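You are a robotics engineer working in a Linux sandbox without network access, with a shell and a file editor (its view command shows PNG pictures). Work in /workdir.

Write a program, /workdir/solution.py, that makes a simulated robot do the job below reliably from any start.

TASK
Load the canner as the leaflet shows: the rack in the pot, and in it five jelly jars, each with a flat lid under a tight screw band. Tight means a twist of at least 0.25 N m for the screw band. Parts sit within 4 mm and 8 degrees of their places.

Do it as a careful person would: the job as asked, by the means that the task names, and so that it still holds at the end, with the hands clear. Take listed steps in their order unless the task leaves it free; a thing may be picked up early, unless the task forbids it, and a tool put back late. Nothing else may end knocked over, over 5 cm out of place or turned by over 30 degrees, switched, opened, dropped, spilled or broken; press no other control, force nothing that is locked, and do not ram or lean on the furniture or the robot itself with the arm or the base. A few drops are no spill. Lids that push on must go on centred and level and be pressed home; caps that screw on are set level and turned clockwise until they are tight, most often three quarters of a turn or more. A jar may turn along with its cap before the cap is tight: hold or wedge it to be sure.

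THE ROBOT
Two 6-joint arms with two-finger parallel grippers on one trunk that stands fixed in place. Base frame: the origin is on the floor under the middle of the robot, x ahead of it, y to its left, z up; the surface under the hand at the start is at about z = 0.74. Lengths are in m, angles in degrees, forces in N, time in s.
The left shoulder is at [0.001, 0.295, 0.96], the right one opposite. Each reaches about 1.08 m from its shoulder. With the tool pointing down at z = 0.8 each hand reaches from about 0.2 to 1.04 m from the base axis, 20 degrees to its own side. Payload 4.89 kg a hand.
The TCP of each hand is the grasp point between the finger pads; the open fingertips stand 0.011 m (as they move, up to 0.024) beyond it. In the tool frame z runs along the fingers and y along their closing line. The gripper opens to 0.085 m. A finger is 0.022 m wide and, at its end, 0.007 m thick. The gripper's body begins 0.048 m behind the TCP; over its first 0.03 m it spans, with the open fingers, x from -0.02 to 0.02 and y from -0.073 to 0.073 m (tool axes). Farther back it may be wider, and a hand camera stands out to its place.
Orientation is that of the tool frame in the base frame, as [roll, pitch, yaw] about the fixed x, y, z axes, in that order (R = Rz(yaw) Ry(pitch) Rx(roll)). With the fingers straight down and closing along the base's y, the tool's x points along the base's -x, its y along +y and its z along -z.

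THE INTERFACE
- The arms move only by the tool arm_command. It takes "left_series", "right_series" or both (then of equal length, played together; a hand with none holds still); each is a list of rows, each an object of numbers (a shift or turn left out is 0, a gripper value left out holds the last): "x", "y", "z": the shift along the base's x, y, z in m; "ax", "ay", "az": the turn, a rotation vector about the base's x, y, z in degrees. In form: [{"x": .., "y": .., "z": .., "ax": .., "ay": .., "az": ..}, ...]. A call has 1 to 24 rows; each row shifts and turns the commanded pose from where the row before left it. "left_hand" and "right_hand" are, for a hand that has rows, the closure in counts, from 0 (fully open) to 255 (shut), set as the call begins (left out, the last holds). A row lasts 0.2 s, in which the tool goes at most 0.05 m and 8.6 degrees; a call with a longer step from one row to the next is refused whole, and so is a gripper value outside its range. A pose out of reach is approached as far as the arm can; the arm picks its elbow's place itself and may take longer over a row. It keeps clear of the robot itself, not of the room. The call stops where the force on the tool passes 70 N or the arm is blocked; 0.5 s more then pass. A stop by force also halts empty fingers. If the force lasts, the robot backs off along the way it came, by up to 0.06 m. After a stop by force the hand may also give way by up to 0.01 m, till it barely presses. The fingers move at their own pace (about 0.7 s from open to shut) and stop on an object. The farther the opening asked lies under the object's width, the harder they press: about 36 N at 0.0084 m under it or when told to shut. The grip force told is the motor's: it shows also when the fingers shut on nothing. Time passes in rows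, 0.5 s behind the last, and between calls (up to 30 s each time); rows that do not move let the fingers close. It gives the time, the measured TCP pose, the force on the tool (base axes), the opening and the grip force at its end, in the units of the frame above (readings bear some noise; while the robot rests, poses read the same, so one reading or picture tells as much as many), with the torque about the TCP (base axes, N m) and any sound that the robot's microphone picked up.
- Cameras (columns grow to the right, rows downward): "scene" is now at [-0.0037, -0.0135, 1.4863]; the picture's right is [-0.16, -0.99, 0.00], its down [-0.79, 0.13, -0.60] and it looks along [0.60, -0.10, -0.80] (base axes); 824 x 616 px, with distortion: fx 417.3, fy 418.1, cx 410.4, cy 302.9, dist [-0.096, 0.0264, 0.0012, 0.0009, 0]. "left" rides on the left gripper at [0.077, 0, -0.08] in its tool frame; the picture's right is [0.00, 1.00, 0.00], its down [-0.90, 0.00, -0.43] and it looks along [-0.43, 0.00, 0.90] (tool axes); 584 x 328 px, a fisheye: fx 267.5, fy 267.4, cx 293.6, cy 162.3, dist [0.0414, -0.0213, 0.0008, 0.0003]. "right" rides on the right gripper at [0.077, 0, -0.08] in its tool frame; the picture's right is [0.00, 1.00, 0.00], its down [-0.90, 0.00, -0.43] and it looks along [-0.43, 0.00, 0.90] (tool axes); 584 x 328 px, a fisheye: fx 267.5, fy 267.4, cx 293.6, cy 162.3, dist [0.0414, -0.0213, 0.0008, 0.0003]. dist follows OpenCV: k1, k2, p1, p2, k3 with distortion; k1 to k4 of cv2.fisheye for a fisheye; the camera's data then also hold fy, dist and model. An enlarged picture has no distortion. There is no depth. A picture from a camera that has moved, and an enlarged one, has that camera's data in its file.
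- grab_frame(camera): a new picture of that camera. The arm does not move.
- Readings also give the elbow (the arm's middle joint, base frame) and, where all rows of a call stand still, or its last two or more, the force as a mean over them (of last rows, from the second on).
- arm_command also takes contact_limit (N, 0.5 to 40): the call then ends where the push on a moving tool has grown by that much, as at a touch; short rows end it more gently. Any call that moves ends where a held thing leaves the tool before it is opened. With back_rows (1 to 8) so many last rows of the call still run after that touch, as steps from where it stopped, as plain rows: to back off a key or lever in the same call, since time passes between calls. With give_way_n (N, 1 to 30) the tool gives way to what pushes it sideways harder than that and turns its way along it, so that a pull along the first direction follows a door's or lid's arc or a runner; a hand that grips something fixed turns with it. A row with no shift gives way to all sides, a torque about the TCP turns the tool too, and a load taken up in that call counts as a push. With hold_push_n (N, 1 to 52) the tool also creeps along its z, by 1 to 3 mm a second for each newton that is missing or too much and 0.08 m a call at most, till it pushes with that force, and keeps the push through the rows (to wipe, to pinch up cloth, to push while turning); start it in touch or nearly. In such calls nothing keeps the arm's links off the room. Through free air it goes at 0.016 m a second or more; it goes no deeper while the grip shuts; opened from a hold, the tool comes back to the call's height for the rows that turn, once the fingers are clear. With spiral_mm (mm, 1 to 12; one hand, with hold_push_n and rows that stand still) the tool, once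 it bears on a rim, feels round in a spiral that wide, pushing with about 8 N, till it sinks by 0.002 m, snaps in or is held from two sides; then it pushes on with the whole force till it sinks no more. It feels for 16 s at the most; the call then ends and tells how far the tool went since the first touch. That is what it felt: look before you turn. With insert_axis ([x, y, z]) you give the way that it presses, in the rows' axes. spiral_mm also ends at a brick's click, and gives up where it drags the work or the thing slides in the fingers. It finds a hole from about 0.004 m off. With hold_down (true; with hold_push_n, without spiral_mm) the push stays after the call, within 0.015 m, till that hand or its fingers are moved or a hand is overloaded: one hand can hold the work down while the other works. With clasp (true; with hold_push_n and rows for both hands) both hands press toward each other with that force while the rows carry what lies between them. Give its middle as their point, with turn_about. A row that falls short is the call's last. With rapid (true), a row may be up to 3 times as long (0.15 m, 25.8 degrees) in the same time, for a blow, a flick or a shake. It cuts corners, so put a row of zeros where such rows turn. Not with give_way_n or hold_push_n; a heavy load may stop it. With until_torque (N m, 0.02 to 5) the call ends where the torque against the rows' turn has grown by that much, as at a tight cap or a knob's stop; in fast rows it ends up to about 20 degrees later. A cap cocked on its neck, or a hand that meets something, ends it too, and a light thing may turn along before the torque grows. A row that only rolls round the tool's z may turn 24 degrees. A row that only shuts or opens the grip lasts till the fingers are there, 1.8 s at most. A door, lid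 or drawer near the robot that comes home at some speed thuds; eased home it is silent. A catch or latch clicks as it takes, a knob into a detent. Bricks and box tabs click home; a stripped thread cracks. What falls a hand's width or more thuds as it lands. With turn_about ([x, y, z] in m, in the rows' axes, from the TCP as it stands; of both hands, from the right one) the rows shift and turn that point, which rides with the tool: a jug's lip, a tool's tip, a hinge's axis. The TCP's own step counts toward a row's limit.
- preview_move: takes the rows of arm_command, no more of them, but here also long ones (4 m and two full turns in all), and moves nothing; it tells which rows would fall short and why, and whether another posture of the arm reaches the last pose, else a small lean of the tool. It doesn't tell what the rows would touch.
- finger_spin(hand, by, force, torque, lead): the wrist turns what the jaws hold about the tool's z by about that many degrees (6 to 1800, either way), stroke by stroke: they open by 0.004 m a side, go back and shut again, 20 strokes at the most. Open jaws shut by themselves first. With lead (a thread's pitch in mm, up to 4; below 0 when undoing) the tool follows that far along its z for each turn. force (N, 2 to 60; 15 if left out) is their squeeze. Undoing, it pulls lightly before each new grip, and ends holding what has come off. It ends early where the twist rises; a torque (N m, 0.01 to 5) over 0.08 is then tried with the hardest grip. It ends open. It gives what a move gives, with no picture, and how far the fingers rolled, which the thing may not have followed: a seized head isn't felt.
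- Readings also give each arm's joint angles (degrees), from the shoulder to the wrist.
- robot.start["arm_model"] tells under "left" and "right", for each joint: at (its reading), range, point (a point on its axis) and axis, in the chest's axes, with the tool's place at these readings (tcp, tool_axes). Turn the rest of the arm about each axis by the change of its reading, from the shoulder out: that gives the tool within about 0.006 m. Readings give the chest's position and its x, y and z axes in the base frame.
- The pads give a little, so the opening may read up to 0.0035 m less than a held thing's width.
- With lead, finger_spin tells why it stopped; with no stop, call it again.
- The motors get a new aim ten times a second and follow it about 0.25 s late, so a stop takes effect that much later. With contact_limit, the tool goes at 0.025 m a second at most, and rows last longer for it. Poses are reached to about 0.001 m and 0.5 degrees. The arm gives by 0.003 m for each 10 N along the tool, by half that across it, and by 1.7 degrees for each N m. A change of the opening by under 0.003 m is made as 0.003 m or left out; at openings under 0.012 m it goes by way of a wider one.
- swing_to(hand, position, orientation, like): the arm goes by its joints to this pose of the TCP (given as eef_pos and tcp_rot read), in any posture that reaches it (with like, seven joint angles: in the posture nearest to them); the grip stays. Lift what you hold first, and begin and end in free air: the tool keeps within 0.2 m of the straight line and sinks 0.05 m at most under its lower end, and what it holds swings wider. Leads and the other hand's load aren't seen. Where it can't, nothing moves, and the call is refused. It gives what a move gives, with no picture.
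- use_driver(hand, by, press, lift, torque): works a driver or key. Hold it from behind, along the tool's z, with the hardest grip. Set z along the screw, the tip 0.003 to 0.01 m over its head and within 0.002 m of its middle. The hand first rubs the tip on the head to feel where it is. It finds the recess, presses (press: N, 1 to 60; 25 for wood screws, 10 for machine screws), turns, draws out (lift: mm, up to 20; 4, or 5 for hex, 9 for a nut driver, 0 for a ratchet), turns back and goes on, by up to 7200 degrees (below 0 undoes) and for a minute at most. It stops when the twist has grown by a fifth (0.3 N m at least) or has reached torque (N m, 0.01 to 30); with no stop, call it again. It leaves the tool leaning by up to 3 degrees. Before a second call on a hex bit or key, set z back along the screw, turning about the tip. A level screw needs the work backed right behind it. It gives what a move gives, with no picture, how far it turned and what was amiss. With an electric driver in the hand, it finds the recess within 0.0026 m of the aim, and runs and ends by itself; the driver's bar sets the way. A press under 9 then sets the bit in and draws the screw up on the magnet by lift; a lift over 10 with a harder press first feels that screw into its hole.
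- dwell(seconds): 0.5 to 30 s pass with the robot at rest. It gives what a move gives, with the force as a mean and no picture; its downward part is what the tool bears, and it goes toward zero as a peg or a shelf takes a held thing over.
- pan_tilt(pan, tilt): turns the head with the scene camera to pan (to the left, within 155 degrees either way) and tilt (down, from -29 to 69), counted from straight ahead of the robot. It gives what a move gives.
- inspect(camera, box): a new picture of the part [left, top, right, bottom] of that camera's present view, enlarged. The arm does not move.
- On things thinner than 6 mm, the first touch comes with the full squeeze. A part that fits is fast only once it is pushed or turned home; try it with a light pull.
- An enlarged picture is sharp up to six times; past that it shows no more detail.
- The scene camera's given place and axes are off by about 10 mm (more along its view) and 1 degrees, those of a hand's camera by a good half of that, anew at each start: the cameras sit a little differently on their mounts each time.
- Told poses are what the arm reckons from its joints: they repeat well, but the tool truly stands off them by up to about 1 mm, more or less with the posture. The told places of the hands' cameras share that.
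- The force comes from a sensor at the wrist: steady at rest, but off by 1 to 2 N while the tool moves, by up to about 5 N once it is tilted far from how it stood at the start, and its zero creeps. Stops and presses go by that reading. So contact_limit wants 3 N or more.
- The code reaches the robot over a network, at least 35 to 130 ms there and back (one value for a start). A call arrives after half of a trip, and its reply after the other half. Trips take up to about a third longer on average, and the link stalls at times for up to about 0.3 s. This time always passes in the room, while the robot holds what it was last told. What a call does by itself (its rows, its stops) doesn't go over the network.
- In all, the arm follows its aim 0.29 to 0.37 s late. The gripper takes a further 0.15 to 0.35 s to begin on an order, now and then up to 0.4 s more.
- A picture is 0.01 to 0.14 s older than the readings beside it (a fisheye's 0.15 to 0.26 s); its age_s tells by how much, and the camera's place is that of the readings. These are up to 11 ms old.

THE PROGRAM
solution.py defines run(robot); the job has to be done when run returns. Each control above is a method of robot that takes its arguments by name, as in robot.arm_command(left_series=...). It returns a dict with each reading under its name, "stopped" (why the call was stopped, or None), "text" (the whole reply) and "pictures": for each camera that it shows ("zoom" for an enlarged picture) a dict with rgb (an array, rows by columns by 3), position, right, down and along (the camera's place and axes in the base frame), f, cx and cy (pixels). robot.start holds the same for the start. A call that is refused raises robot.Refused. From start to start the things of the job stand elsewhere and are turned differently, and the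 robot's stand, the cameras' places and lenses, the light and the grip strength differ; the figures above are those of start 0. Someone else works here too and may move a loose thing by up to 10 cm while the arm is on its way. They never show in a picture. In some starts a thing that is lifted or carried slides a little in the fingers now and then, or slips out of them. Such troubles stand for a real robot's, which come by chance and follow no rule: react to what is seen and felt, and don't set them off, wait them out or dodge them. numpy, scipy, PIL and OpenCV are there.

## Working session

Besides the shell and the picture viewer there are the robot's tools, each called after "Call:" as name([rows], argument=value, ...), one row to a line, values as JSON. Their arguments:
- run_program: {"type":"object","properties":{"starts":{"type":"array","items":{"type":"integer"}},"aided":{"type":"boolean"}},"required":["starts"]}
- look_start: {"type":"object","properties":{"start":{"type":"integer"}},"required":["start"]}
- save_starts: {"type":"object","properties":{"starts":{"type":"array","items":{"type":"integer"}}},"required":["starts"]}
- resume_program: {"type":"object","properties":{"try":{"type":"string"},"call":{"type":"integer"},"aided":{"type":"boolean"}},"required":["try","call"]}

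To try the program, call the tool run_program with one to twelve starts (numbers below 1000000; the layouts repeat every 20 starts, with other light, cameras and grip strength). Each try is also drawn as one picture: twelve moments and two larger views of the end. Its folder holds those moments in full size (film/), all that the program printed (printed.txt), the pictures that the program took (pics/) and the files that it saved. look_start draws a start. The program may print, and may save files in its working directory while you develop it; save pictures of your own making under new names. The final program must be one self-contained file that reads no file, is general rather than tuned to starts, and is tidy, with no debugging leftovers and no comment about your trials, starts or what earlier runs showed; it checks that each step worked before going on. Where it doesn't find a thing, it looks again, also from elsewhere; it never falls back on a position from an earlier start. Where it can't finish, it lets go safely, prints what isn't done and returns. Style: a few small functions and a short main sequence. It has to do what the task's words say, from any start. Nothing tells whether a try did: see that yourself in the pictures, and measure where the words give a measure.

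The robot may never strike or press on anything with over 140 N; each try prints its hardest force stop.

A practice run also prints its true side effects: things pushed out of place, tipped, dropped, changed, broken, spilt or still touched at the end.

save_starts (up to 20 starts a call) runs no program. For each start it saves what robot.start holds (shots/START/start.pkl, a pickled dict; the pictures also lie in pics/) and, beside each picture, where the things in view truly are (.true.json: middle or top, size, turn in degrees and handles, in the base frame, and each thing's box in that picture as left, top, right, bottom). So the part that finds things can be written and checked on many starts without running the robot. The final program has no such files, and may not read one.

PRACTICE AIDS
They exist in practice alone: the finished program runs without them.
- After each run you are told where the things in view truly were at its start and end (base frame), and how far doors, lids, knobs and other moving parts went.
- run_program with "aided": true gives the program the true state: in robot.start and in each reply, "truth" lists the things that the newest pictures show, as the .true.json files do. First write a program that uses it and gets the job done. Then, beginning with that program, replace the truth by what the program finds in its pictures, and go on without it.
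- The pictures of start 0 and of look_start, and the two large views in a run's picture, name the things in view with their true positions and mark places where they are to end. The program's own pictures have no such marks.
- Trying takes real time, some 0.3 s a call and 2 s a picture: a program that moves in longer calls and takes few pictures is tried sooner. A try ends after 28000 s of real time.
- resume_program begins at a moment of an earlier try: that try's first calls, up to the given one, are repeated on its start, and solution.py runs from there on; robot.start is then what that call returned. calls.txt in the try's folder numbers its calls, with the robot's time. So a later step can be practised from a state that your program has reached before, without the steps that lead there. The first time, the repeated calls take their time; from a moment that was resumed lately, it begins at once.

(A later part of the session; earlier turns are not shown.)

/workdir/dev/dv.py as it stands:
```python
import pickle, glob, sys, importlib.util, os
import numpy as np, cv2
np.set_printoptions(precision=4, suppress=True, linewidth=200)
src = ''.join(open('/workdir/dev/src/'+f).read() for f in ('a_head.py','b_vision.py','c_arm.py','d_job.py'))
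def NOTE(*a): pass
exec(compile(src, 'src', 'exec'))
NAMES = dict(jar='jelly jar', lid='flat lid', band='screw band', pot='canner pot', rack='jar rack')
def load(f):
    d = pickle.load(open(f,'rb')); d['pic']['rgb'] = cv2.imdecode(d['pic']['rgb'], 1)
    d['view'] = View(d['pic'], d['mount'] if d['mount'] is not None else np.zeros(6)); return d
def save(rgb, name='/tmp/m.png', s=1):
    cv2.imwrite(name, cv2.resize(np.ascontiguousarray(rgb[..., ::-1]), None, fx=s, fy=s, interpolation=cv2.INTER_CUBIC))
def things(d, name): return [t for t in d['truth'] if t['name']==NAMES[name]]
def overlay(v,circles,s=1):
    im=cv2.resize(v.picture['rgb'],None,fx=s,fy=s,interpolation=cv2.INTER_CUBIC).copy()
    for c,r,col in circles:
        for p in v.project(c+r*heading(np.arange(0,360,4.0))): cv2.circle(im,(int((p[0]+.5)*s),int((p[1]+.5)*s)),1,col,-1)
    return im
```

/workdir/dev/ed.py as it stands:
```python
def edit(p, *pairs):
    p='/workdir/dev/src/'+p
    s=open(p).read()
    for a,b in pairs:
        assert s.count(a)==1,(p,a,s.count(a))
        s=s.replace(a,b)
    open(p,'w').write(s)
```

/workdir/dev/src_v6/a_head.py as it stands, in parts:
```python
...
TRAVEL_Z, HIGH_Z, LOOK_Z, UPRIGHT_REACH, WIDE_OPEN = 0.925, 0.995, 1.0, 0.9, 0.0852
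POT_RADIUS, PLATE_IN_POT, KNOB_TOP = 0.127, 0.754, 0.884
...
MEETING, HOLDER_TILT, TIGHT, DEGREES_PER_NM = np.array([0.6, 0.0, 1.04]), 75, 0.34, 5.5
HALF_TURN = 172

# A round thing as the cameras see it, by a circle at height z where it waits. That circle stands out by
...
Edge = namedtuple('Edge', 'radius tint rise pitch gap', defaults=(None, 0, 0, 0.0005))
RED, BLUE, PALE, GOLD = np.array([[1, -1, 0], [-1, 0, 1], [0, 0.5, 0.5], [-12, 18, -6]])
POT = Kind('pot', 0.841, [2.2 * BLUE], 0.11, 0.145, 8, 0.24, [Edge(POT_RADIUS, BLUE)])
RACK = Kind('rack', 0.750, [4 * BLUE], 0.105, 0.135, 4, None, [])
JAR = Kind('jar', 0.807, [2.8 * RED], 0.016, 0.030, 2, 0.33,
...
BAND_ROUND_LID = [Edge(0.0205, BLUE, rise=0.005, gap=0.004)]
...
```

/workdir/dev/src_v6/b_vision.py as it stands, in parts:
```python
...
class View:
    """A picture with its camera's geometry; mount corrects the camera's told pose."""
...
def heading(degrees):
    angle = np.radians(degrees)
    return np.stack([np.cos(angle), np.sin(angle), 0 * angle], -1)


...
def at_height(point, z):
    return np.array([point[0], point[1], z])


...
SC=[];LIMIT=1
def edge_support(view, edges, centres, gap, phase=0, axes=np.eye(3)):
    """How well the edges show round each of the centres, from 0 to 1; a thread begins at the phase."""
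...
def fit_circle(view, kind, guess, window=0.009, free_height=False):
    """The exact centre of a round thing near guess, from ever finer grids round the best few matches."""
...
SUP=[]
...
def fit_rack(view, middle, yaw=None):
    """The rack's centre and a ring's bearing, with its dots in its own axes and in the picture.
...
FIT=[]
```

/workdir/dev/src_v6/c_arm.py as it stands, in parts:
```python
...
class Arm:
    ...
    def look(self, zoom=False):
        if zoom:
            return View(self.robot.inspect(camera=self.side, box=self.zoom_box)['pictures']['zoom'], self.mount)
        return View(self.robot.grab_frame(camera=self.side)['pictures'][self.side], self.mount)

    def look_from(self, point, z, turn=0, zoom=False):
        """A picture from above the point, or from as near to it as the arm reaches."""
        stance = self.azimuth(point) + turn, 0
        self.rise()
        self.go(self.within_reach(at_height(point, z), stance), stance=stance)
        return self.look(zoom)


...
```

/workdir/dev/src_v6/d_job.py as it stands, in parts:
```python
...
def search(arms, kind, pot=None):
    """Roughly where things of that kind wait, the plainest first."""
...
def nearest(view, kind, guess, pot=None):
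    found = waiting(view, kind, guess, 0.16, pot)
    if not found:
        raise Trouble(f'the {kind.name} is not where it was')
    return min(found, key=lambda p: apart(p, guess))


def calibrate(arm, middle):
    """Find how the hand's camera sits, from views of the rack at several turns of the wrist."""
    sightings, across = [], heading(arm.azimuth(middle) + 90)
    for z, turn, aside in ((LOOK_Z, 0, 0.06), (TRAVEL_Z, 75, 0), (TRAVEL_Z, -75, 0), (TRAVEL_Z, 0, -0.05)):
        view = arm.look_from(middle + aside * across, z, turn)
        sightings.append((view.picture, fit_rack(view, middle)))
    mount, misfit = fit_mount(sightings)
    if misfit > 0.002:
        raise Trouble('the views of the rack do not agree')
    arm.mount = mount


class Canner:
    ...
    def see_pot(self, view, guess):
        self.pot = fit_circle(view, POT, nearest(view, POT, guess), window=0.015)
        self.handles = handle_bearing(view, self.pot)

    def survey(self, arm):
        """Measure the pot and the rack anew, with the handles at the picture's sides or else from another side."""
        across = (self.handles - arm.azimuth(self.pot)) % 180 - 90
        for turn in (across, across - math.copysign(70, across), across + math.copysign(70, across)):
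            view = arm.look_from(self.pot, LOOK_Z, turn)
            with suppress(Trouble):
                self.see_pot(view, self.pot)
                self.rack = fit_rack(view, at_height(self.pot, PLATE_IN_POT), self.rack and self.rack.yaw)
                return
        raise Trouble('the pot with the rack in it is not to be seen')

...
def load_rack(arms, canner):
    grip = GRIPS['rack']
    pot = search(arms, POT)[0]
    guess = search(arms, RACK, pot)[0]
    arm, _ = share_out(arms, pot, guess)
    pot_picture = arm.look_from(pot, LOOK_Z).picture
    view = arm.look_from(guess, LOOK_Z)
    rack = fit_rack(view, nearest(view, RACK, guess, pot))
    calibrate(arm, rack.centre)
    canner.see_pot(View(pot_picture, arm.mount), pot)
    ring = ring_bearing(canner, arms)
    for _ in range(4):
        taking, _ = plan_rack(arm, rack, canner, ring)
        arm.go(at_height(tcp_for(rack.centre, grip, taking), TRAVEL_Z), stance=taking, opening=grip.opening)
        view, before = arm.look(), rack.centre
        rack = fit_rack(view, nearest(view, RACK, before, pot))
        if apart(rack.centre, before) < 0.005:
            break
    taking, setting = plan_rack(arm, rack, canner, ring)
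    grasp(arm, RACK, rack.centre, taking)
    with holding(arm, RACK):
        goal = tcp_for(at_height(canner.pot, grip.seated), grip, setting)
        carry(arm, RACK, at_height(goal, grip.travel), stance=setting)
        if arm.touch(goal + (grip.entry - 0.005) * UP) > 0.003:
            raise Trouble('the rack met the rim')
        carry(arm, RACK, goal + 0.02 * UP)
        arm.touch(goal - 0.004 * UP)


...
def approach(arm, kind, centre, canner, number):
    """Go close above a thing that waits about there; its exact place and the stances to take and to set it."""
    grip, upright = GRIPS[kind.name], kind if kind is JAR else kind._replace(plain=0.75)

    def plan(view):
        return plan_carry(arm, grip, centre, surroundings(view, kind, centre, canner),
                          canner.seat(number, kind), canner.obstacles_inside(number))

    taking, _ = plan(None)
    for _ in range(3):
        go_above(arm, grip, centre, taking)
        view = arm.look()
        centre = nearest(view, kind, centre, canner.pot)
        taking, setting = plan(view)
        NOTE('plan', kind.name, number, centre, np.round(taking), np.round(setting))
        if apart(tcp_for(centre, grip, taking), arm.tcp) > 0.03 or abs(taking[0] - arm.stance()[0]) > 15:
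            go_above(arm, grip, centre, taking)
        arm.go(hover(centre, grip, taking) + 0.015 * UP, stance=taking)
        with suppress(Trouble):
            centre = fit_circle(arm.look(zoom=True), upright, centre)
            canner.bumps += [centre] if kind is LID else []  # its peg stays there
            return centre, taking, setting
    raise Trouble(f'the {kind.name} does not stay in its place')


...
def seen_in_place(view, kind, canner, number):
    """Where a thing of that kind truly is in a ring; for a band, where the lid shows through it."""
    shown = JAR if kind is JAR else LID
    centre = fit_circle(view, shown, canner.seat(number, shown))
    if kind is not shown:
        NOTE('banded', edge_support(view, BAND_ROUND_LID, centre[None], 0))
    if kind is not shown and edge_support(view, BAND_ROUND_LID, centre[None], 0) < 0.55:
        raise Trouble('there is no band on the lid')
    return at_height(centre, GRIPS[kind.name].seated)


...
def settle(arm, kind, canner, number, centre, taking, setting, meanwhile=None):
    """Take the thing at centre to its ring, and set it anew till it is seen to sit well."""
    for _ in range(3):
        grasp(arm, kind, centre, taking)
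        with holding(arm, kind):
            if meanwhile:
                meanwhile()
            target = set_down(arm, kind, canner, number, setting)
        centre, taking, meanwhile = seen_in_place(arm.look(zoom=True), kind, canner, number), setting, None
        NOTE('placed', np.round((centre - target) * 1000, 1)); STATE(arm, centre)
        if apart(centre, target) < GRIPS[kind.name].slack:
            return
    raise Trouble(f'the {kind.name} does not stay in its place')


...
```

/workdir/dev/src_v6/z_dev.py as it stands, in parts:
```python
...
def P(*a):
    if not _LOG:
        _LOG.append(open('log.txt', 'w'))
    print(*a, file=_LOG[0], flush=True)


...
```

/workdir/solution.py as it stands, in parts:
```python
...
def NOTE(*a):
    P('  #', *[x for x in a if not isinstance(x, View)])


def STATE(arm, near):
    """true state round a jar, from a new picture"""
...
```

View /tmp/m.png

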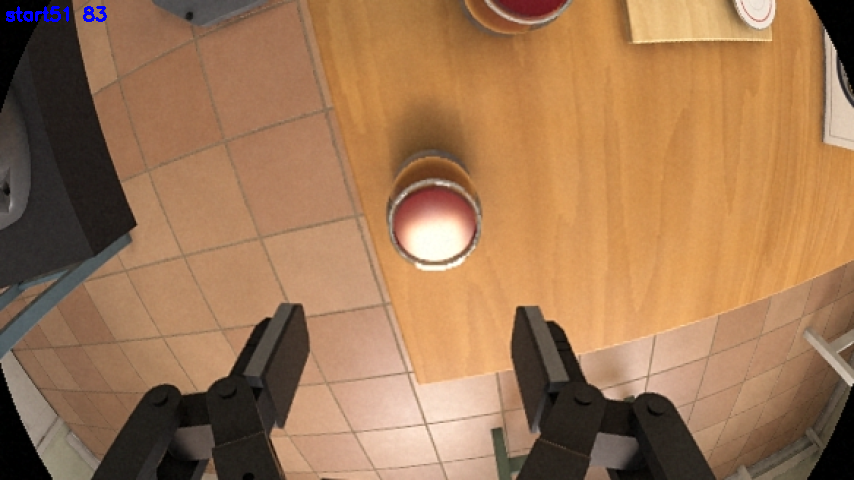

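```bash
cd /workdir; grep -E "fit rack|mount|# trouble|fit pot|handles" runs/027_start4/log.txt | cut -c1-150 | head -40; python3 - <<'EOF'
import re,glob,collections
import numpy as np
S=collections.defaultdict(list); R=[];M=[];H=[]
for run in sorted(glob.glob('runs/030_*')):
    last=''
    for l in open(run+'/log.txt'):
        if ' PIC ' in l: last=l.split()[-1]
        m=re.match(r'\s+fit (\w+( jar)?) (\{.*\})? ?\[.*?\] sup ([\d.]+).*err\(away,side,z\) \[(.*?)\]',l)
        if m: S[(m[1],m[3],last.split('/')[-1])].append((float(m[4]),*map(float,m[5].split())))
        m=re.match(r'\s+fit rack \[.*?\] \S+ (\d+) err \[(.*?)\] (\S+)',l)
        if m: R.append((int(m[1]),np.hypot(*list(map(float,m[2].split()))[:2]),abs(float(m[3])),run[-2:],last))
        m=re.search(r'misfit (\S+)',l)
        if m: M.append(float(m[1]))
        m=re.search(r'handles \S+ err (\S+)',l)
        if m: H.append(float(m[1]))
for k,v in S.items():
    v=np.array(v); e=np.hypot(v[:,1],v[:,2]); ok=e<30
    print(k,len(v),'sup min %.2f p5 %.2f med %.2f'%(v[:,0].min(),np.percentile(v[:,0],5),np.median(v[:,0])),'err med %.1f max %.1f'%(np.median(e[ok]),e[ok].max()))
print(len(R),sorted(R)[:6]); print(sorted(R,key=lambda r:-r[1])[:3]); print(sorted(R,key=lambda r:-r[2])[:3]); print(sorted(M)); print(sorted(H))
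EOF
grep -h "# banded" runs/030*/log.txt | awk '{print $3}' | tr -d '[]' | sort -n | head -5 | xargs
```

```text
     fit rack [0.8026 0.3155 0.75  ] 55.6 205 err [-4.4 -7.5  0. ] -1.4
     fit rack [0.8019 0.3148 0.75  ] 55.6 202 err [-5.1 -8.2  0. ] -1.4
     fit rack [0.814  0.3187 0.75  ] 55.5 186 err [ 7.  -4.3  0. ] -1.5
     fit rack [0.7978 0.3242 0.75  ] 55.6 184 err [-9.2  1.2  0. ] -1.4
     fit rack [0.8047 0.3158 0.75  ] 55.5 199 err [-2.3 -7.2  0. ] -1.5
     mount [ 7.9 -0.7  2.3] [-0.69  0.27 -1.18] misfit 0.4
     fit pot {'window': 0.015} [ 0.7114 -0.019   0.841 ] sup 0.51 spot [2.53] err(away,side,z) [-1.1  0.4  0.5] tilt 0
     handles 88.0 err -1
     fit rack [0.8067 0.3236 0.75  ] 56.8 200 err [-0.3  0.6  0. ] -0.2
     fit rack [0.8068 0.3235 0.75  ] 56.8 198 err [-0.2  0.5  0. ] -0.2
  # trouble load_rack the rack slipped out
     fit rack [0.8075 0.3239 0.75  ] 56.9 205 err [-0.5 -0.1  0. ] -0.1
     fit rack [0.8073 0.3242 0.75  ] 56.9 206 err [-0.7  0.2  0. ] -0.1
     fit rack [0.8004 0.3257 0.75  ] -123.4 140 err [ 50.4 -17.3   0. ] 35.6
     fit rack [0.8004 0.3259 0.75  ] -123.3 124 err [ 50.4 -17.1   0. ] 35.7
     fit rack [0.8004 0.3258 0.75  ] -123.4 125 err [ 50.4 -17.2   0. ] 35.6
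     mount [   53.3  -241.6 -1672.3] [-7.69 -2.29 37.55] misfit 1603.6
  # trouble load_rack the views of the rack do not agree
     fit rack [0.7496 0.3434 0.75  ] 56.6 203 err [-0.4  0.4  0. ] -0.4
     fit rack [0.7496 0.3436 0.75  ] 56.7 203 err [-0.4  0.6  0. ] -0.3
     fit rack [0.7497 0.3438 0.75  ] 56.6 195 err [-0.3  0.8  0. ] -0.4
     fit rack [0.7496 0.3435 0.75  ] 56.7 197 err [-0.4  0.5  0. ] -0.3
     fit rack [0.7497 0.3436 0.75  ] 56.7 194 err [-0.3  0.6  0. ] -0.3
     mount [ 7.8 -0.7  2.4] [-0.66  0.27 -1.18] misfit 0.3
     fit pot {'window': 0.015} [ 0.7117 -0.0191  0.841 ] sup 0.48 spot [2.4] err(away,side,z) [-0.8  0.5  0.5] tilt 0
     handles 88.0 err -1
     fit rack [0.7498 0.3435 0.75  ] 56.7 188 err [-0.2  0.5  0. ] -0.3
     fit rack [ 0.7146 -0.0179  0.754 ] -2.0 204 err [2.6 1.1 0. ] 0.0
     fit rack [ 0.7136 -0.0157  0.754 ] -2.0 195 err [1.6 3.3 0. ] -0.0
     fit rack [ 0.7116 -0.0214  0.754 ] -1.9 196 err [-0.4 -2.4  0. ] 0.1
     fit rack [ 0.7148 -0.0199  0.754 ] -2.0 198 err [ 2.8 -0.9  0. ] -0.0
     mount [ 4.2 -1.7 -3.3] [ 0.01 -0.44 -0.32] misfit 0.2
     fit pot {'window': 0.015} [ 0.7117 -0.0187  0.841 ] sup 0.55 spot [2.07] err(away,side,z) [-0.4  1.3  0.5] tilt 0
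     handles 89.0 err 0
     fit rack [ 0.7119 -0.0185  0.754 ] -1.8 202 err [-0.1  0.5  0. ] 0.2
('pot', "{'window': 0.015}", 'look_from') 42 sup min 0.48 p5 0.49 med 0.56 err med 0.9 max 2.0
('jar', None, 'approach') 56 sup min 0.52 p5 0.52 med 0.66 err med 0.8 max 2.1
('jar', "{'free_height': True}", 'set_down') 56 sup min 0.65 p5 0.68 med 0.75 err med 1.0 max 2.1
('pot', None, 'set_down') 111 sup min 0.30 p5 0.35 med 0.44 err med 1.4 max 3.4
('jar', None, 'settle') 56 sup min 0.54 p5 0.58 med 0.69 err med 1.0 max 2.0
('lid', None, 'approach') 55 sup min 0.98 p5 0.98 med 1.00 err med 1.0 max 2.2
('lid', "{'free_height': True}", 'set_down') 74 sup min 0.99 p5 0.99 med 1.00 err med 0.9 max 2.2
('jar', None, 'set_down') 74 sup min 0.55 p5 0.56 med 0.61 err med 1.0 max 2.1
('lid', None, 'settle') 184 sup min 0.80 p5 0.88 med 0.99 err med 0.9 max 2.6
('lid', None, 'look_from') 56 sup min 0.80 p5 0.91 med 0.99 err med 1.2 max 2.5
('lid', None, 'resettle') 56 sup min 0.85 p5 0.91 med 0.99 err med 1.1 max 2.1
('band', None, 'approach') 55 sup min 0.84 p5 0.84 med 0.88 err med 0.9 max 2.0
('band', "{'free_height': True}", 'set_down') 55 sup min 0.86 p5 0.89 med 0.94 err med 0.9 max 2.1
('lid', None, 'set_down') 55 sup min 0.49 p5 0.50 med 0.58 err med 1.1 max 2.2
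('capped jar', "{'free_height': True}", 'set_down') 55 sup min 0.78 p5 0.82 med 0.91 err med 0.8 max 2.0
258 [(49, np.float64(0.6), 0.0, '56', 'resettle/settle/set_down'), (51, np.float64(0.8544003745317531), 0.5, '56', 'resettle/settle/set_down'), (52, np.float64(1.2041594578792294), 0.2, '56', 'place/settle/set_down'), (52, np.float64(1.5620499351813308), 1.3, '44', 'place/settle/set_down'), (53, np.float64(0.9055385138137417), 0.7, '52', 'resettle/settle/set_down'), (54, np.float64(0.7), 0.8, '44', 'resettle/settle/set_down')]
[(199, np.float64(10.707007051459339), 0.9, '51', 'calibrate_others/calibrate/look_from'), (178, np.float64(9.847842403288144), 0.6, '44', 'calibrate_others/calibrate/look_from'), (202, np.float64(9.734988443752771), 0.7, '51', 'calibrate_others/calibrate/look_from')]
[(52, np.float64(1.5620499351813308), 1.3, '44', 'place/settle/set_down'), (59, np.float64(1.972308292331602), 1.3, '44', 'resettle/settle/set_down'), (61, np.float64(1.40356688476182), 1.3, '46', 'resettle/settle/set_down')]
[0.2, 0.2, 0.3, 0.3, 0.3, 0.3, 0.4, 0.4, 0.4, 0.4, 0.4, 0.4, 0.4, 0.4, 0.4, 0.4, 0.4, 0.4, 0.5, 0.5, 0.5, 0.9]
[-4.0, -1.0, -1.0, -1.0, 0.0, 0.0, 0.0, 0.0, 0.0, 0.0, 0.0, 0.0, 0.0, 0.0, 0.0, 0.0, 0.0, 0.0, 0.0, 0.0, 0.0, 0.0, 0.0, 0.0, 0.0, 0.0, 0.0, 0.0, 0.0, 0.0, 0.0, 0.0, 0.0, 1.0, 1.0, 1.0, 1.0, 1.0, 1.0, 1.0, 1.0, 1.0]
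0.7524 0.7556 0.7607 0.7641 0.771
```

```bash
cd /workdir; for f in runs/0{2[1-9],30}*/log.txt; do grep -B7 "# trouble.*slipped out" $f | grep -E "left the|no longer|slipped|leaves" | cut -c1-75,150-260 | sed "s|^|${f:5:12} |"; done; grep -B8 -A22 "# trouble.*slipped out" runs/030_start53/log.txt | cut -c1-150; grep -B6 -A8 "# spiral" runs/030_start53/log.txt | cut -c1-200
```

```text
021_start3/l   51   76.8 r 4  [0.5027, -0.1882, 0.925] d [-0.9  0.1  0. ] [-179.7, 0.2, ow 4 (right hand): the held thing left the tool; the commanded pose is now the measured   
021_start3/l   # trouble place the jar slipped out
024_start1/l  482  671.9 l 5  [0.7776, 0.0584, 0.9796] d [ -0.2   0.5 -15.4] [179.9, 0.2n row 4 (left hand): the held thing left the tool; the commanded pose is now the measured o  
024_start1/l   # trouble screw_on the capped jar slipped out
024_start15/  383  489.0 r 5  [0.7646, -0.2107, 0.996] d [0.3 0.8 1. ] [-179.9, 0.0, 121(right hand): the held thing left the tool; the commanded pose is now the measured   
024_start15/   # trouble screw_on the capped jar slipped out
024_start15/  588  807.1 r 5  [0.6771, -0.1792, 0.9955] d [-0.3  0.   0.5] [-179.8, -0.2ow 5 (right hand): the held thing left the tool; the commanded pose is now the measured   
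024_start15/   # trouble screw_on the capped jar slipped out
025_start29/  272  376.6 r 5  [0.5391, 0.1628, 0.9252] d [ 0.  -0.1  0.2] [-179.8, -0.2,in row 5 (right hand): the held thing left the tool; the commanded pose is now the measured  ['heard'] 
025_start29/   # trouble place the band slipped out
025_start32/   # trouble place the lid slipped out
027_start4/l   26   36.0 l 4  [0.8067, 0.3233, 0.9947] d [ 0.  -0.2 -0.3] [-180.0, 0.1, w 4 (left hand): the held thing left the tool; the commanded pose is now the measured o  
027_start4/l   # trouble load_rack the rack slipped out
030_start53/   71  106.9 r 4  [0.5576, -0.2101, 0.9249] d [ 0.3  0.3 -0.1] [179.8, 0.0, w 4 (right hand): the held thing left the tool; the commanded pose is now the measured   
030_start53/   # trouble place the jar slipped out
  66  100.4 r 3  [0.5556, -0.2091, 0.8548] d [-0.6  0.3 -0.2] [179.9, -0.2, 138.3] F [-0.2, -0.2, 0.2] T [0.03, -0.01, 0.01] w 0.072 0.1   
  67 PIC right insp put_five/place/approach
     fit jar  [ 0.5571 -0.2101  0.807 ] sup 0.63 spot [] err(away,side,z) [ 0.1 -0.   0. ] tilt 0
  68  101.7 r 2 {'hand': 40} [0.5574, -0.2104, 0.8404] d [ 0.3 -0.3  0.4] [179.9, -0.2, 138.8] F [0.1, -0.3, 0.0] T [0.03, 0.01, 0.03] w 0.072 0.1   
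  69  104.2 r 9 {'contact_limit': 4} [0.5573, -0.2103, 0.8053] d [ 0.2 -0.2  0.3] [-179.7, 0.2, 138.8] F [0.0, -0.5, 0.2] T [0.06, 0.0, 0.01] w 0.072 
  70  105.5 r 1 {'hand': 112} [0.5573, -0.2104, 0.8054] d [ 0.  -0.1  0.1] [-179.6, 0.2, 138.8] F [-0.19, -0.53, 0.31] T [-0.04, 0.04, 0.02] w 0.0575 
  71  106.9 r 4  [0.5576, -0.2101, 0.9249] d [ 0.3  0.3 -0.1] [179.8, 0.0, 138.8] F [-0.4, -0.1, -0.2] T [0.0, -0.06, 0.0] w 0.0481 0.1 stopped in row
  72  108.2 r 1 {'hand': 40} [0.5577, -0.2101, 0.925] d [0.1 0.  0.1] [179.8, 0.0, 138.8] F [-0.15, -0.18, -0.38] T [0.02, -0.02, 0.01] w 0.072 0.0   
  # trouble place the jar slipped out
  73  110.5 r 8  [0.45, -0.4198, 1.0993] d [ 0.   0.2 -0.7] [179.8, 0.0, -180.0] F [-0.1, -0.1, -0.6] T [0.01, -0.01, 0.0] w 0.072 0.1   
  74  113.6 r 12  [0.772, -0.0885, 1.0009] d [ 0.2 -0.   0.9] [-179.8, 0.0, 179.1] F [-0.3, -1.0, 0.1] T [0.11, -0.05, 0.0] w 0.072 0.0   
  75 PIC right grab place_again/survey/look_from
     fit pot {'window': 0.015} [ 0.7723 -0.0886  0.841 ] sup 0.53 spot [2.] err(away,side,z) [ 1.2 -0.7  0.5] tilt 0
     handles 89.0 err 1
     fit rack [ 0.772  -0.0875  0.754 ] 70.1 189 err [ 1.  -0.5  0. ] 0.1
  76  115.3 r 4  [0.7108, -0.04, 0.9251] d [ 0.4 -0.4  0.1] [-179.8, -0.1, -160.0] F [0.4, -0.2, -0.3] T [0.02, 0.05, 0.01] w 0.072 0.0   
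  77 PIC right insp put_five/place_again/look_from
     fit jar FAILS near [ 0.7104 -0.0396  0.821 ] sup 0.23
  78  118.1 r 9 {'hand': 40} [0.5712, -0.1166, 0.925] d [-0.7  0.3  0. ] [179.7, 0.3, 137.6] F [0.4, -0.3, -0.3] T [0.05, 0.07, 0.02] w 0.072 0.0   
  79 PIC right grab place_again/place/approach
  # plan jar 1 [ 0.56   -0.1138  0.807 ] [-42.   0.] [-40.   0.]
  80  119.6 r 3  [0.5605, -0.1144, 0.8547] d [ 0.5 -0.6 -0.3] [180.0, -0.1, 138.1] F [-0.1, 0.0, 0.1] T [0.0, 0.0, 0.02] w 0.072 0.1   
  81 PIC right insp place_again/place/approach
     fit jar  [ 0.5607 -0.1152  0.807 ] sup 0.65 spot [] err(away,side,z) [0.7 0.3 0. ] tilt 0
  82  121.0 r 2 {'hand': 40} [0.5606, -0.1146, 0.8397] d [-0.1  0.6 -0.3] [180.0, -0.1, 138.5] F [0.0, -0.4, 0.0] T [0.06, 0.01, 0.01] w 0.072 0.0   
  83  123.3 r 8 {'contact_limit': 4} [0.5605, -0.1153, 0.8053] d [-0.2 -0.1  0.3] [-179.9, -0.2, 138.4] F [-0.3, -0.4, 0.0] T [0.05, -0.07, 0.03] w 0.
  84  124.8 r 1 {'hand': 112} [0.5604, -0.1153, 0.8055] d [-0.1  0.   0.2] [-179.9, -0.1, 138.4] F [-0.5, -0.7, 0.29] T [0.06, -0.04, 0.04] w 0.0575 4
  85  126.3 r 4  [0.5603, -0.1156, 0.9242] d [-0.1 -0.3 -0.8] [-179.9, -0.2, 138.4] F [0.0, -0.1, -3.4] T [0.01, -0.01, -0.01] w 0.0575 39.9   
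  86  128.1 r 5  [0.7101, -0.0391, 0.9258] d [-0.3  0.5  0.8] [-180.0, 0.2, 140.2] F [-0.7, -0.5, -3.0] T [0.05, -0.11, 0.0] w 0.0575 40.3   
  87 PIC right insp place/settle/set_down
     fit jar {'free_height': True} [ 0.7107 -0.0386  0.9281] sup 0.73 spot [] err(away,side,z) [0.4 0.7 1. ] tilt 0
     fit pot  [ 0.7735 -0.0895  0.841 ] sup 0.50 spot [] err(away,side,z) [-2.5  1.6  0.5] tilt 0
     fit rack [ 0.7728 -0.088   0.754 ] 70.0 64 err [ 1.8 -1.   0. ] -0.0
 140  198.8 r 3  [0.8521, -0.0912, 0.8548] d [ 0.1 -0.4  0.4] [-179.9, -0.1, -1.7] F [-0.2, -0.6, -2.5] T [0.08, -0.05, 0.01] w 0.0573 36.8   
 141  200.7 r 15 {'contact_limit': 4} [0.8521, -0.0904, 0.8428] d [ 0.1  0.4 28.4] [180.0, -0.1, -1.7] F [-0.5, -0.9, -3.4] T [0.06, 0.04, -0.01] w 0.0573 37.1 stopped in row 7 (right hand): the force
  # left [ 0.1  0.4 22.4]
 142  219.4 r 2 {'hold_push_n': 10, 'spiral_mm': 3, 'insert_axis': [0, 0, -1]} [0.8539, -0.0887, 0.8195] d [  1.8   1.7 -23.3] [179.7, -0.3, -1.4] F [-0.65, -1.33, 4.44] T [0.07, -0.01, 0.05] w 0.0573
  # spiral [ 1.9  2.1 -0.9]
 143  221.2 r 1 {'hand': 40} [0.8539, -0.0889, 0.8196] d [ 0.  -0.2  0.1] [179.7, -0.3, -1.5] F [-0.45, -0.48, -0.99] T [0.04, -0.04, -0.01] w 0.0715 0.1   
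 144  222.7 r 4  [0.8545, -0.0881, 0.921] d [ 0.6  0.8 -4. ] [-179.8, 0.0, -1.5] F [-0.2, -0.4, -0.9] T [0.03, -0.04, 0.0] w 0.0715 0.0   
 145 PIC right insp put_five/place/settle
     fit jar  [ 0.8537 -0.0888  0.821 ] sup 0.76 spot [] err(away,side,z) [-0.6  0.8 -0. ] tilt 0
  # placed [3. 2. 0.]
 146 PIC right grab place/settle/STATE
   TRUE jar [0.853, -0.088, 0.793] y-101 t0 | pot [0.771, -0.088, 0.79] y-92 t0 | rack [0.773, -0.086, 0.814] y-20 t0 
 147  224.3 r 3 {'hand': 40} [0.8534, -0.0892, 0.8534] d [-0.3 -0.4 -0.6] [-179.8, 0.0, -1.5] F [-0.5, -0.2, 0.3] T [0.0, -0.08, 0.01] w 0.0715 0.1   
```

```bash
cd /workdir/dev; cat > d2.py <<'EOF'
from dv import *
import dv
rng=np.random.default_rng(0); true=[];false=[]
for f in sorted(glob.glob('../runs/030*/v*.pkl')+glob.glob('../runs/024*/v*.pkl')):
    raw=pickle.load(open(f,'rb'))
    if raw['stack'][-1]!='set_down' or raw['zoom'] or not raw['truth']: continue
    d=load(f); P=things(d,'pot')
    if not P: continue
    pot=at_height(P[0]['centre'],POT.z); k=POT._replace(plain=0)
    fit_circle(d['view'],k,pot); true.append((round(dv.SUP[0],2),f[8:]))
    for _ in range(2):
        fit_circle(d['view'],k,pot+rng.uniform(0.02,0.1)*heading(rng.uniform(0,360))); false.append(dv.SUP[0])
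print(len(true),sorted(true)[:8]); print(np.percentile(false,[50,75,90,95,99,100]))
EOF
python3 d2.py
```

```text
164 [(np.float64(0.3), '030_start56/v0431.pkl'), (np.float64(0.31), '030_start52/v0126.pkl'), (np.float64(0.32), '024_start1/v0448.pkl'), (np.float64(0.32), '030_start52/v0507.pkl'), (np.float64(0.32), '030_start56/v0577.pkl'), (np.float64(0.34), '030_start53/v0573.pkl'), (np.float64(0.34), '030_start56/v0383.pkl'), (np.float64(0.35), '024_start1/v0516.pkl')]
[0.0697 0.0814 0.0969 0.1089 0.139  0.1972]
```

```bash
cd /workdir/dev; cat > e4.py <<'EOF'
from ed import edit
edit('a_head.py',
("0.11, 0.145, 8, 0.24, [Edge(POT_RADIUS, BLUE)])", "0.11, 0.145, 8, 0.18, [Edge(POT_RADIUS, BLUE)])"),
("0.105, 0.135, 4, None, [])", "0.105, 0.135, 8, None, [])"),
("HALF_TURN = 172\n", "# The wrist rolls this far either way, which has to do for turning a fallen thing over.\nHALF_TURN = 172\n"),
)
edit('d_job.py',
("""def calibrate(arm, middle):
""", """def find_near(arm, view, kind, guess, pot=None):
    \"\"\"A picture that shows a thing about there, and its rough place: glare may hide it in the first one.\"\"\"
    for turn in (-70, 70):
        with suppress(Trouble):
            return view, nearest(view, kind, guess, pot)
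        view = arm.look_from(guess, LOOK_Z, turn)
    return view, nearest(view, kind, guess, pot)


def calibrate(arm, middle):
"""),
("""        self.pot = fit_circle(view, POT, nearest(view, POT, guess), window=0.015)
""", """        self.pot = fit_circle(view, POT, guess, window=0.015)
"""),
("                self.see_pot(view, self.pot)\n", "                self.see_pot(view, nearest(view, POT, self.pot))\n"),
("""    pot_picture = arm.look_from(pot, LOOK_Z).picture
    view = arm.look_from(guess, LOOK_Z)
    rack = fit_rack(view, nearest(view, RACK, guess, pot))
    calibrate(arm, rack.centre)
    canner.see_pot(View(pot_picture, arm.mount), pot)
""", """    rack = fit_rack(*find_near(arm, arm.look_from(guess, LOOK_Z), RACK, guess, pot))
    calibrate(arm, rack.centre)
    canner.see_pot(*find_near(arm, arm.look_from(pot, LOOK_Z), POT, pot))
"""),
("""        view, before = arm.look(), rack.centre
        rack = fit_rack(view, nearest(view, RACK, before, pot))
""", """        before = rack.centre
        rack = fit_rack(*find_near(arm, arm.look(), RACK, before, pot))
"""),
("""        view = arm.look()
        centre = nearest(view, kind, centre, canner.pot)
""", """        view, centre = find_near(arm, arm.look(), kind, centre, canner.pot)
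"""),
("""    if kind is not shown:
        NOTE('banded', edge_support(view, BAND_ROUND_LID, centre[None], 0))
""", """    NOTE('banded', kind.name, edge_support(view, BAND_ROUND_LID, centre[None], 0))
"""),
("""        NOTE('placed', np.round((centre - target) * 1000, 1)); STATE(arm, centre)
""", """        NOTE('placed', np.round((centre - target) * 1000, 1))
        STATE(arm, centre)
"""),
)
EOF
python3 e4.py
cat > clean.py <<'EOF'
import re
s=''.join(open('/workdir/dev/src/'+f).read() for f in ('a_head.py','b_vision.py','c_arm.py','d_job.py'))
s='\n'.join(l for l in s.split('\n') if not re.match(r'\s*(NOTE\(|STATE\(|(SC|SUP|FIT)(\[:\])?=)',l))
s=s.replace('> LIMIT','> 1')
assert not re.search(r'NOTE|STATE|\bSC\b|\bSUP\b|\bFIT\b|LIMIT',s)
open('/workdir/solution.py','w').write(s)
print(len(s.split('\n')), max(map(len,s.split('\n'))))
EOF
python3 clean.py; python3 -m py_compile ../solution.py; grep -n "def load_rack" -A32 ../solution.py
```

```text
1016 126
700:def load_rack(arms, canner):
701-    grip = GRIPS['rack']
702-    pot = search(arms, POT)[0]
703-    guess = search(arms, RACK, pot)[0]
704-    arm, _ = share_out(arms, pot, guess)
705-    rack = fit_rack(*find_near(arm, arm.look_from(guess, LOOK_Z), RACK, guess, pot))
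706-    calibrate(arm, rack.centre)
707-    canner.see_pot(*find_near(arm, arm.look_from(pot, LOOK_Z), POT, pot))
708-    ring = ring_bearing(canner, arms)
709-    for _ in range(4):
710-        taking, _ = plan_rack(arm, rack, canner, ring)
711-        arm.go(at_height(tcp_for(rack.centre, grip, taking), TRAVEL_Z), stance=taking, opening=grip.opening)
712-        before = rack.centre
713-        rack = fit_rack(*find_near(arm, arm.look(), RACK, before, pot))
714-        if apart(rack.centre, before) < 0.005:
715-            break
716-    taking, setting = plan_rack(arm, rack, canner, ring)
717-    grasp(arm, RACK, rack.centre, taking)
718-    with holding(arm, RACK):
719-        goal = tcp_for(at_height(canner.pot, grip.seated), grip, setting)
720-        carry(arm, RACK, at_height(goal, grip.travel), stance=setting)
721-        if arm.touch(goal + (grip.entry - 0.005) * UP) > 0.003:
722-            raise Trouble('the rack met the rim')
723-        carry(arm, RACK, goal + 0.02 * UP)
724-        arm.touch(goal - 0.004 * UP)
725-
726-
727-def calibrate_others(arms, canner):
728-    """Find how the camera sits on a hand that has not seen the rack yet."""
729-    for arm in arms:
730-        if not arm.mount.any():
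731-            park(arms)
732-            calibrate(arm, at_height(canner.pot, PLATE_IN_POT))
```

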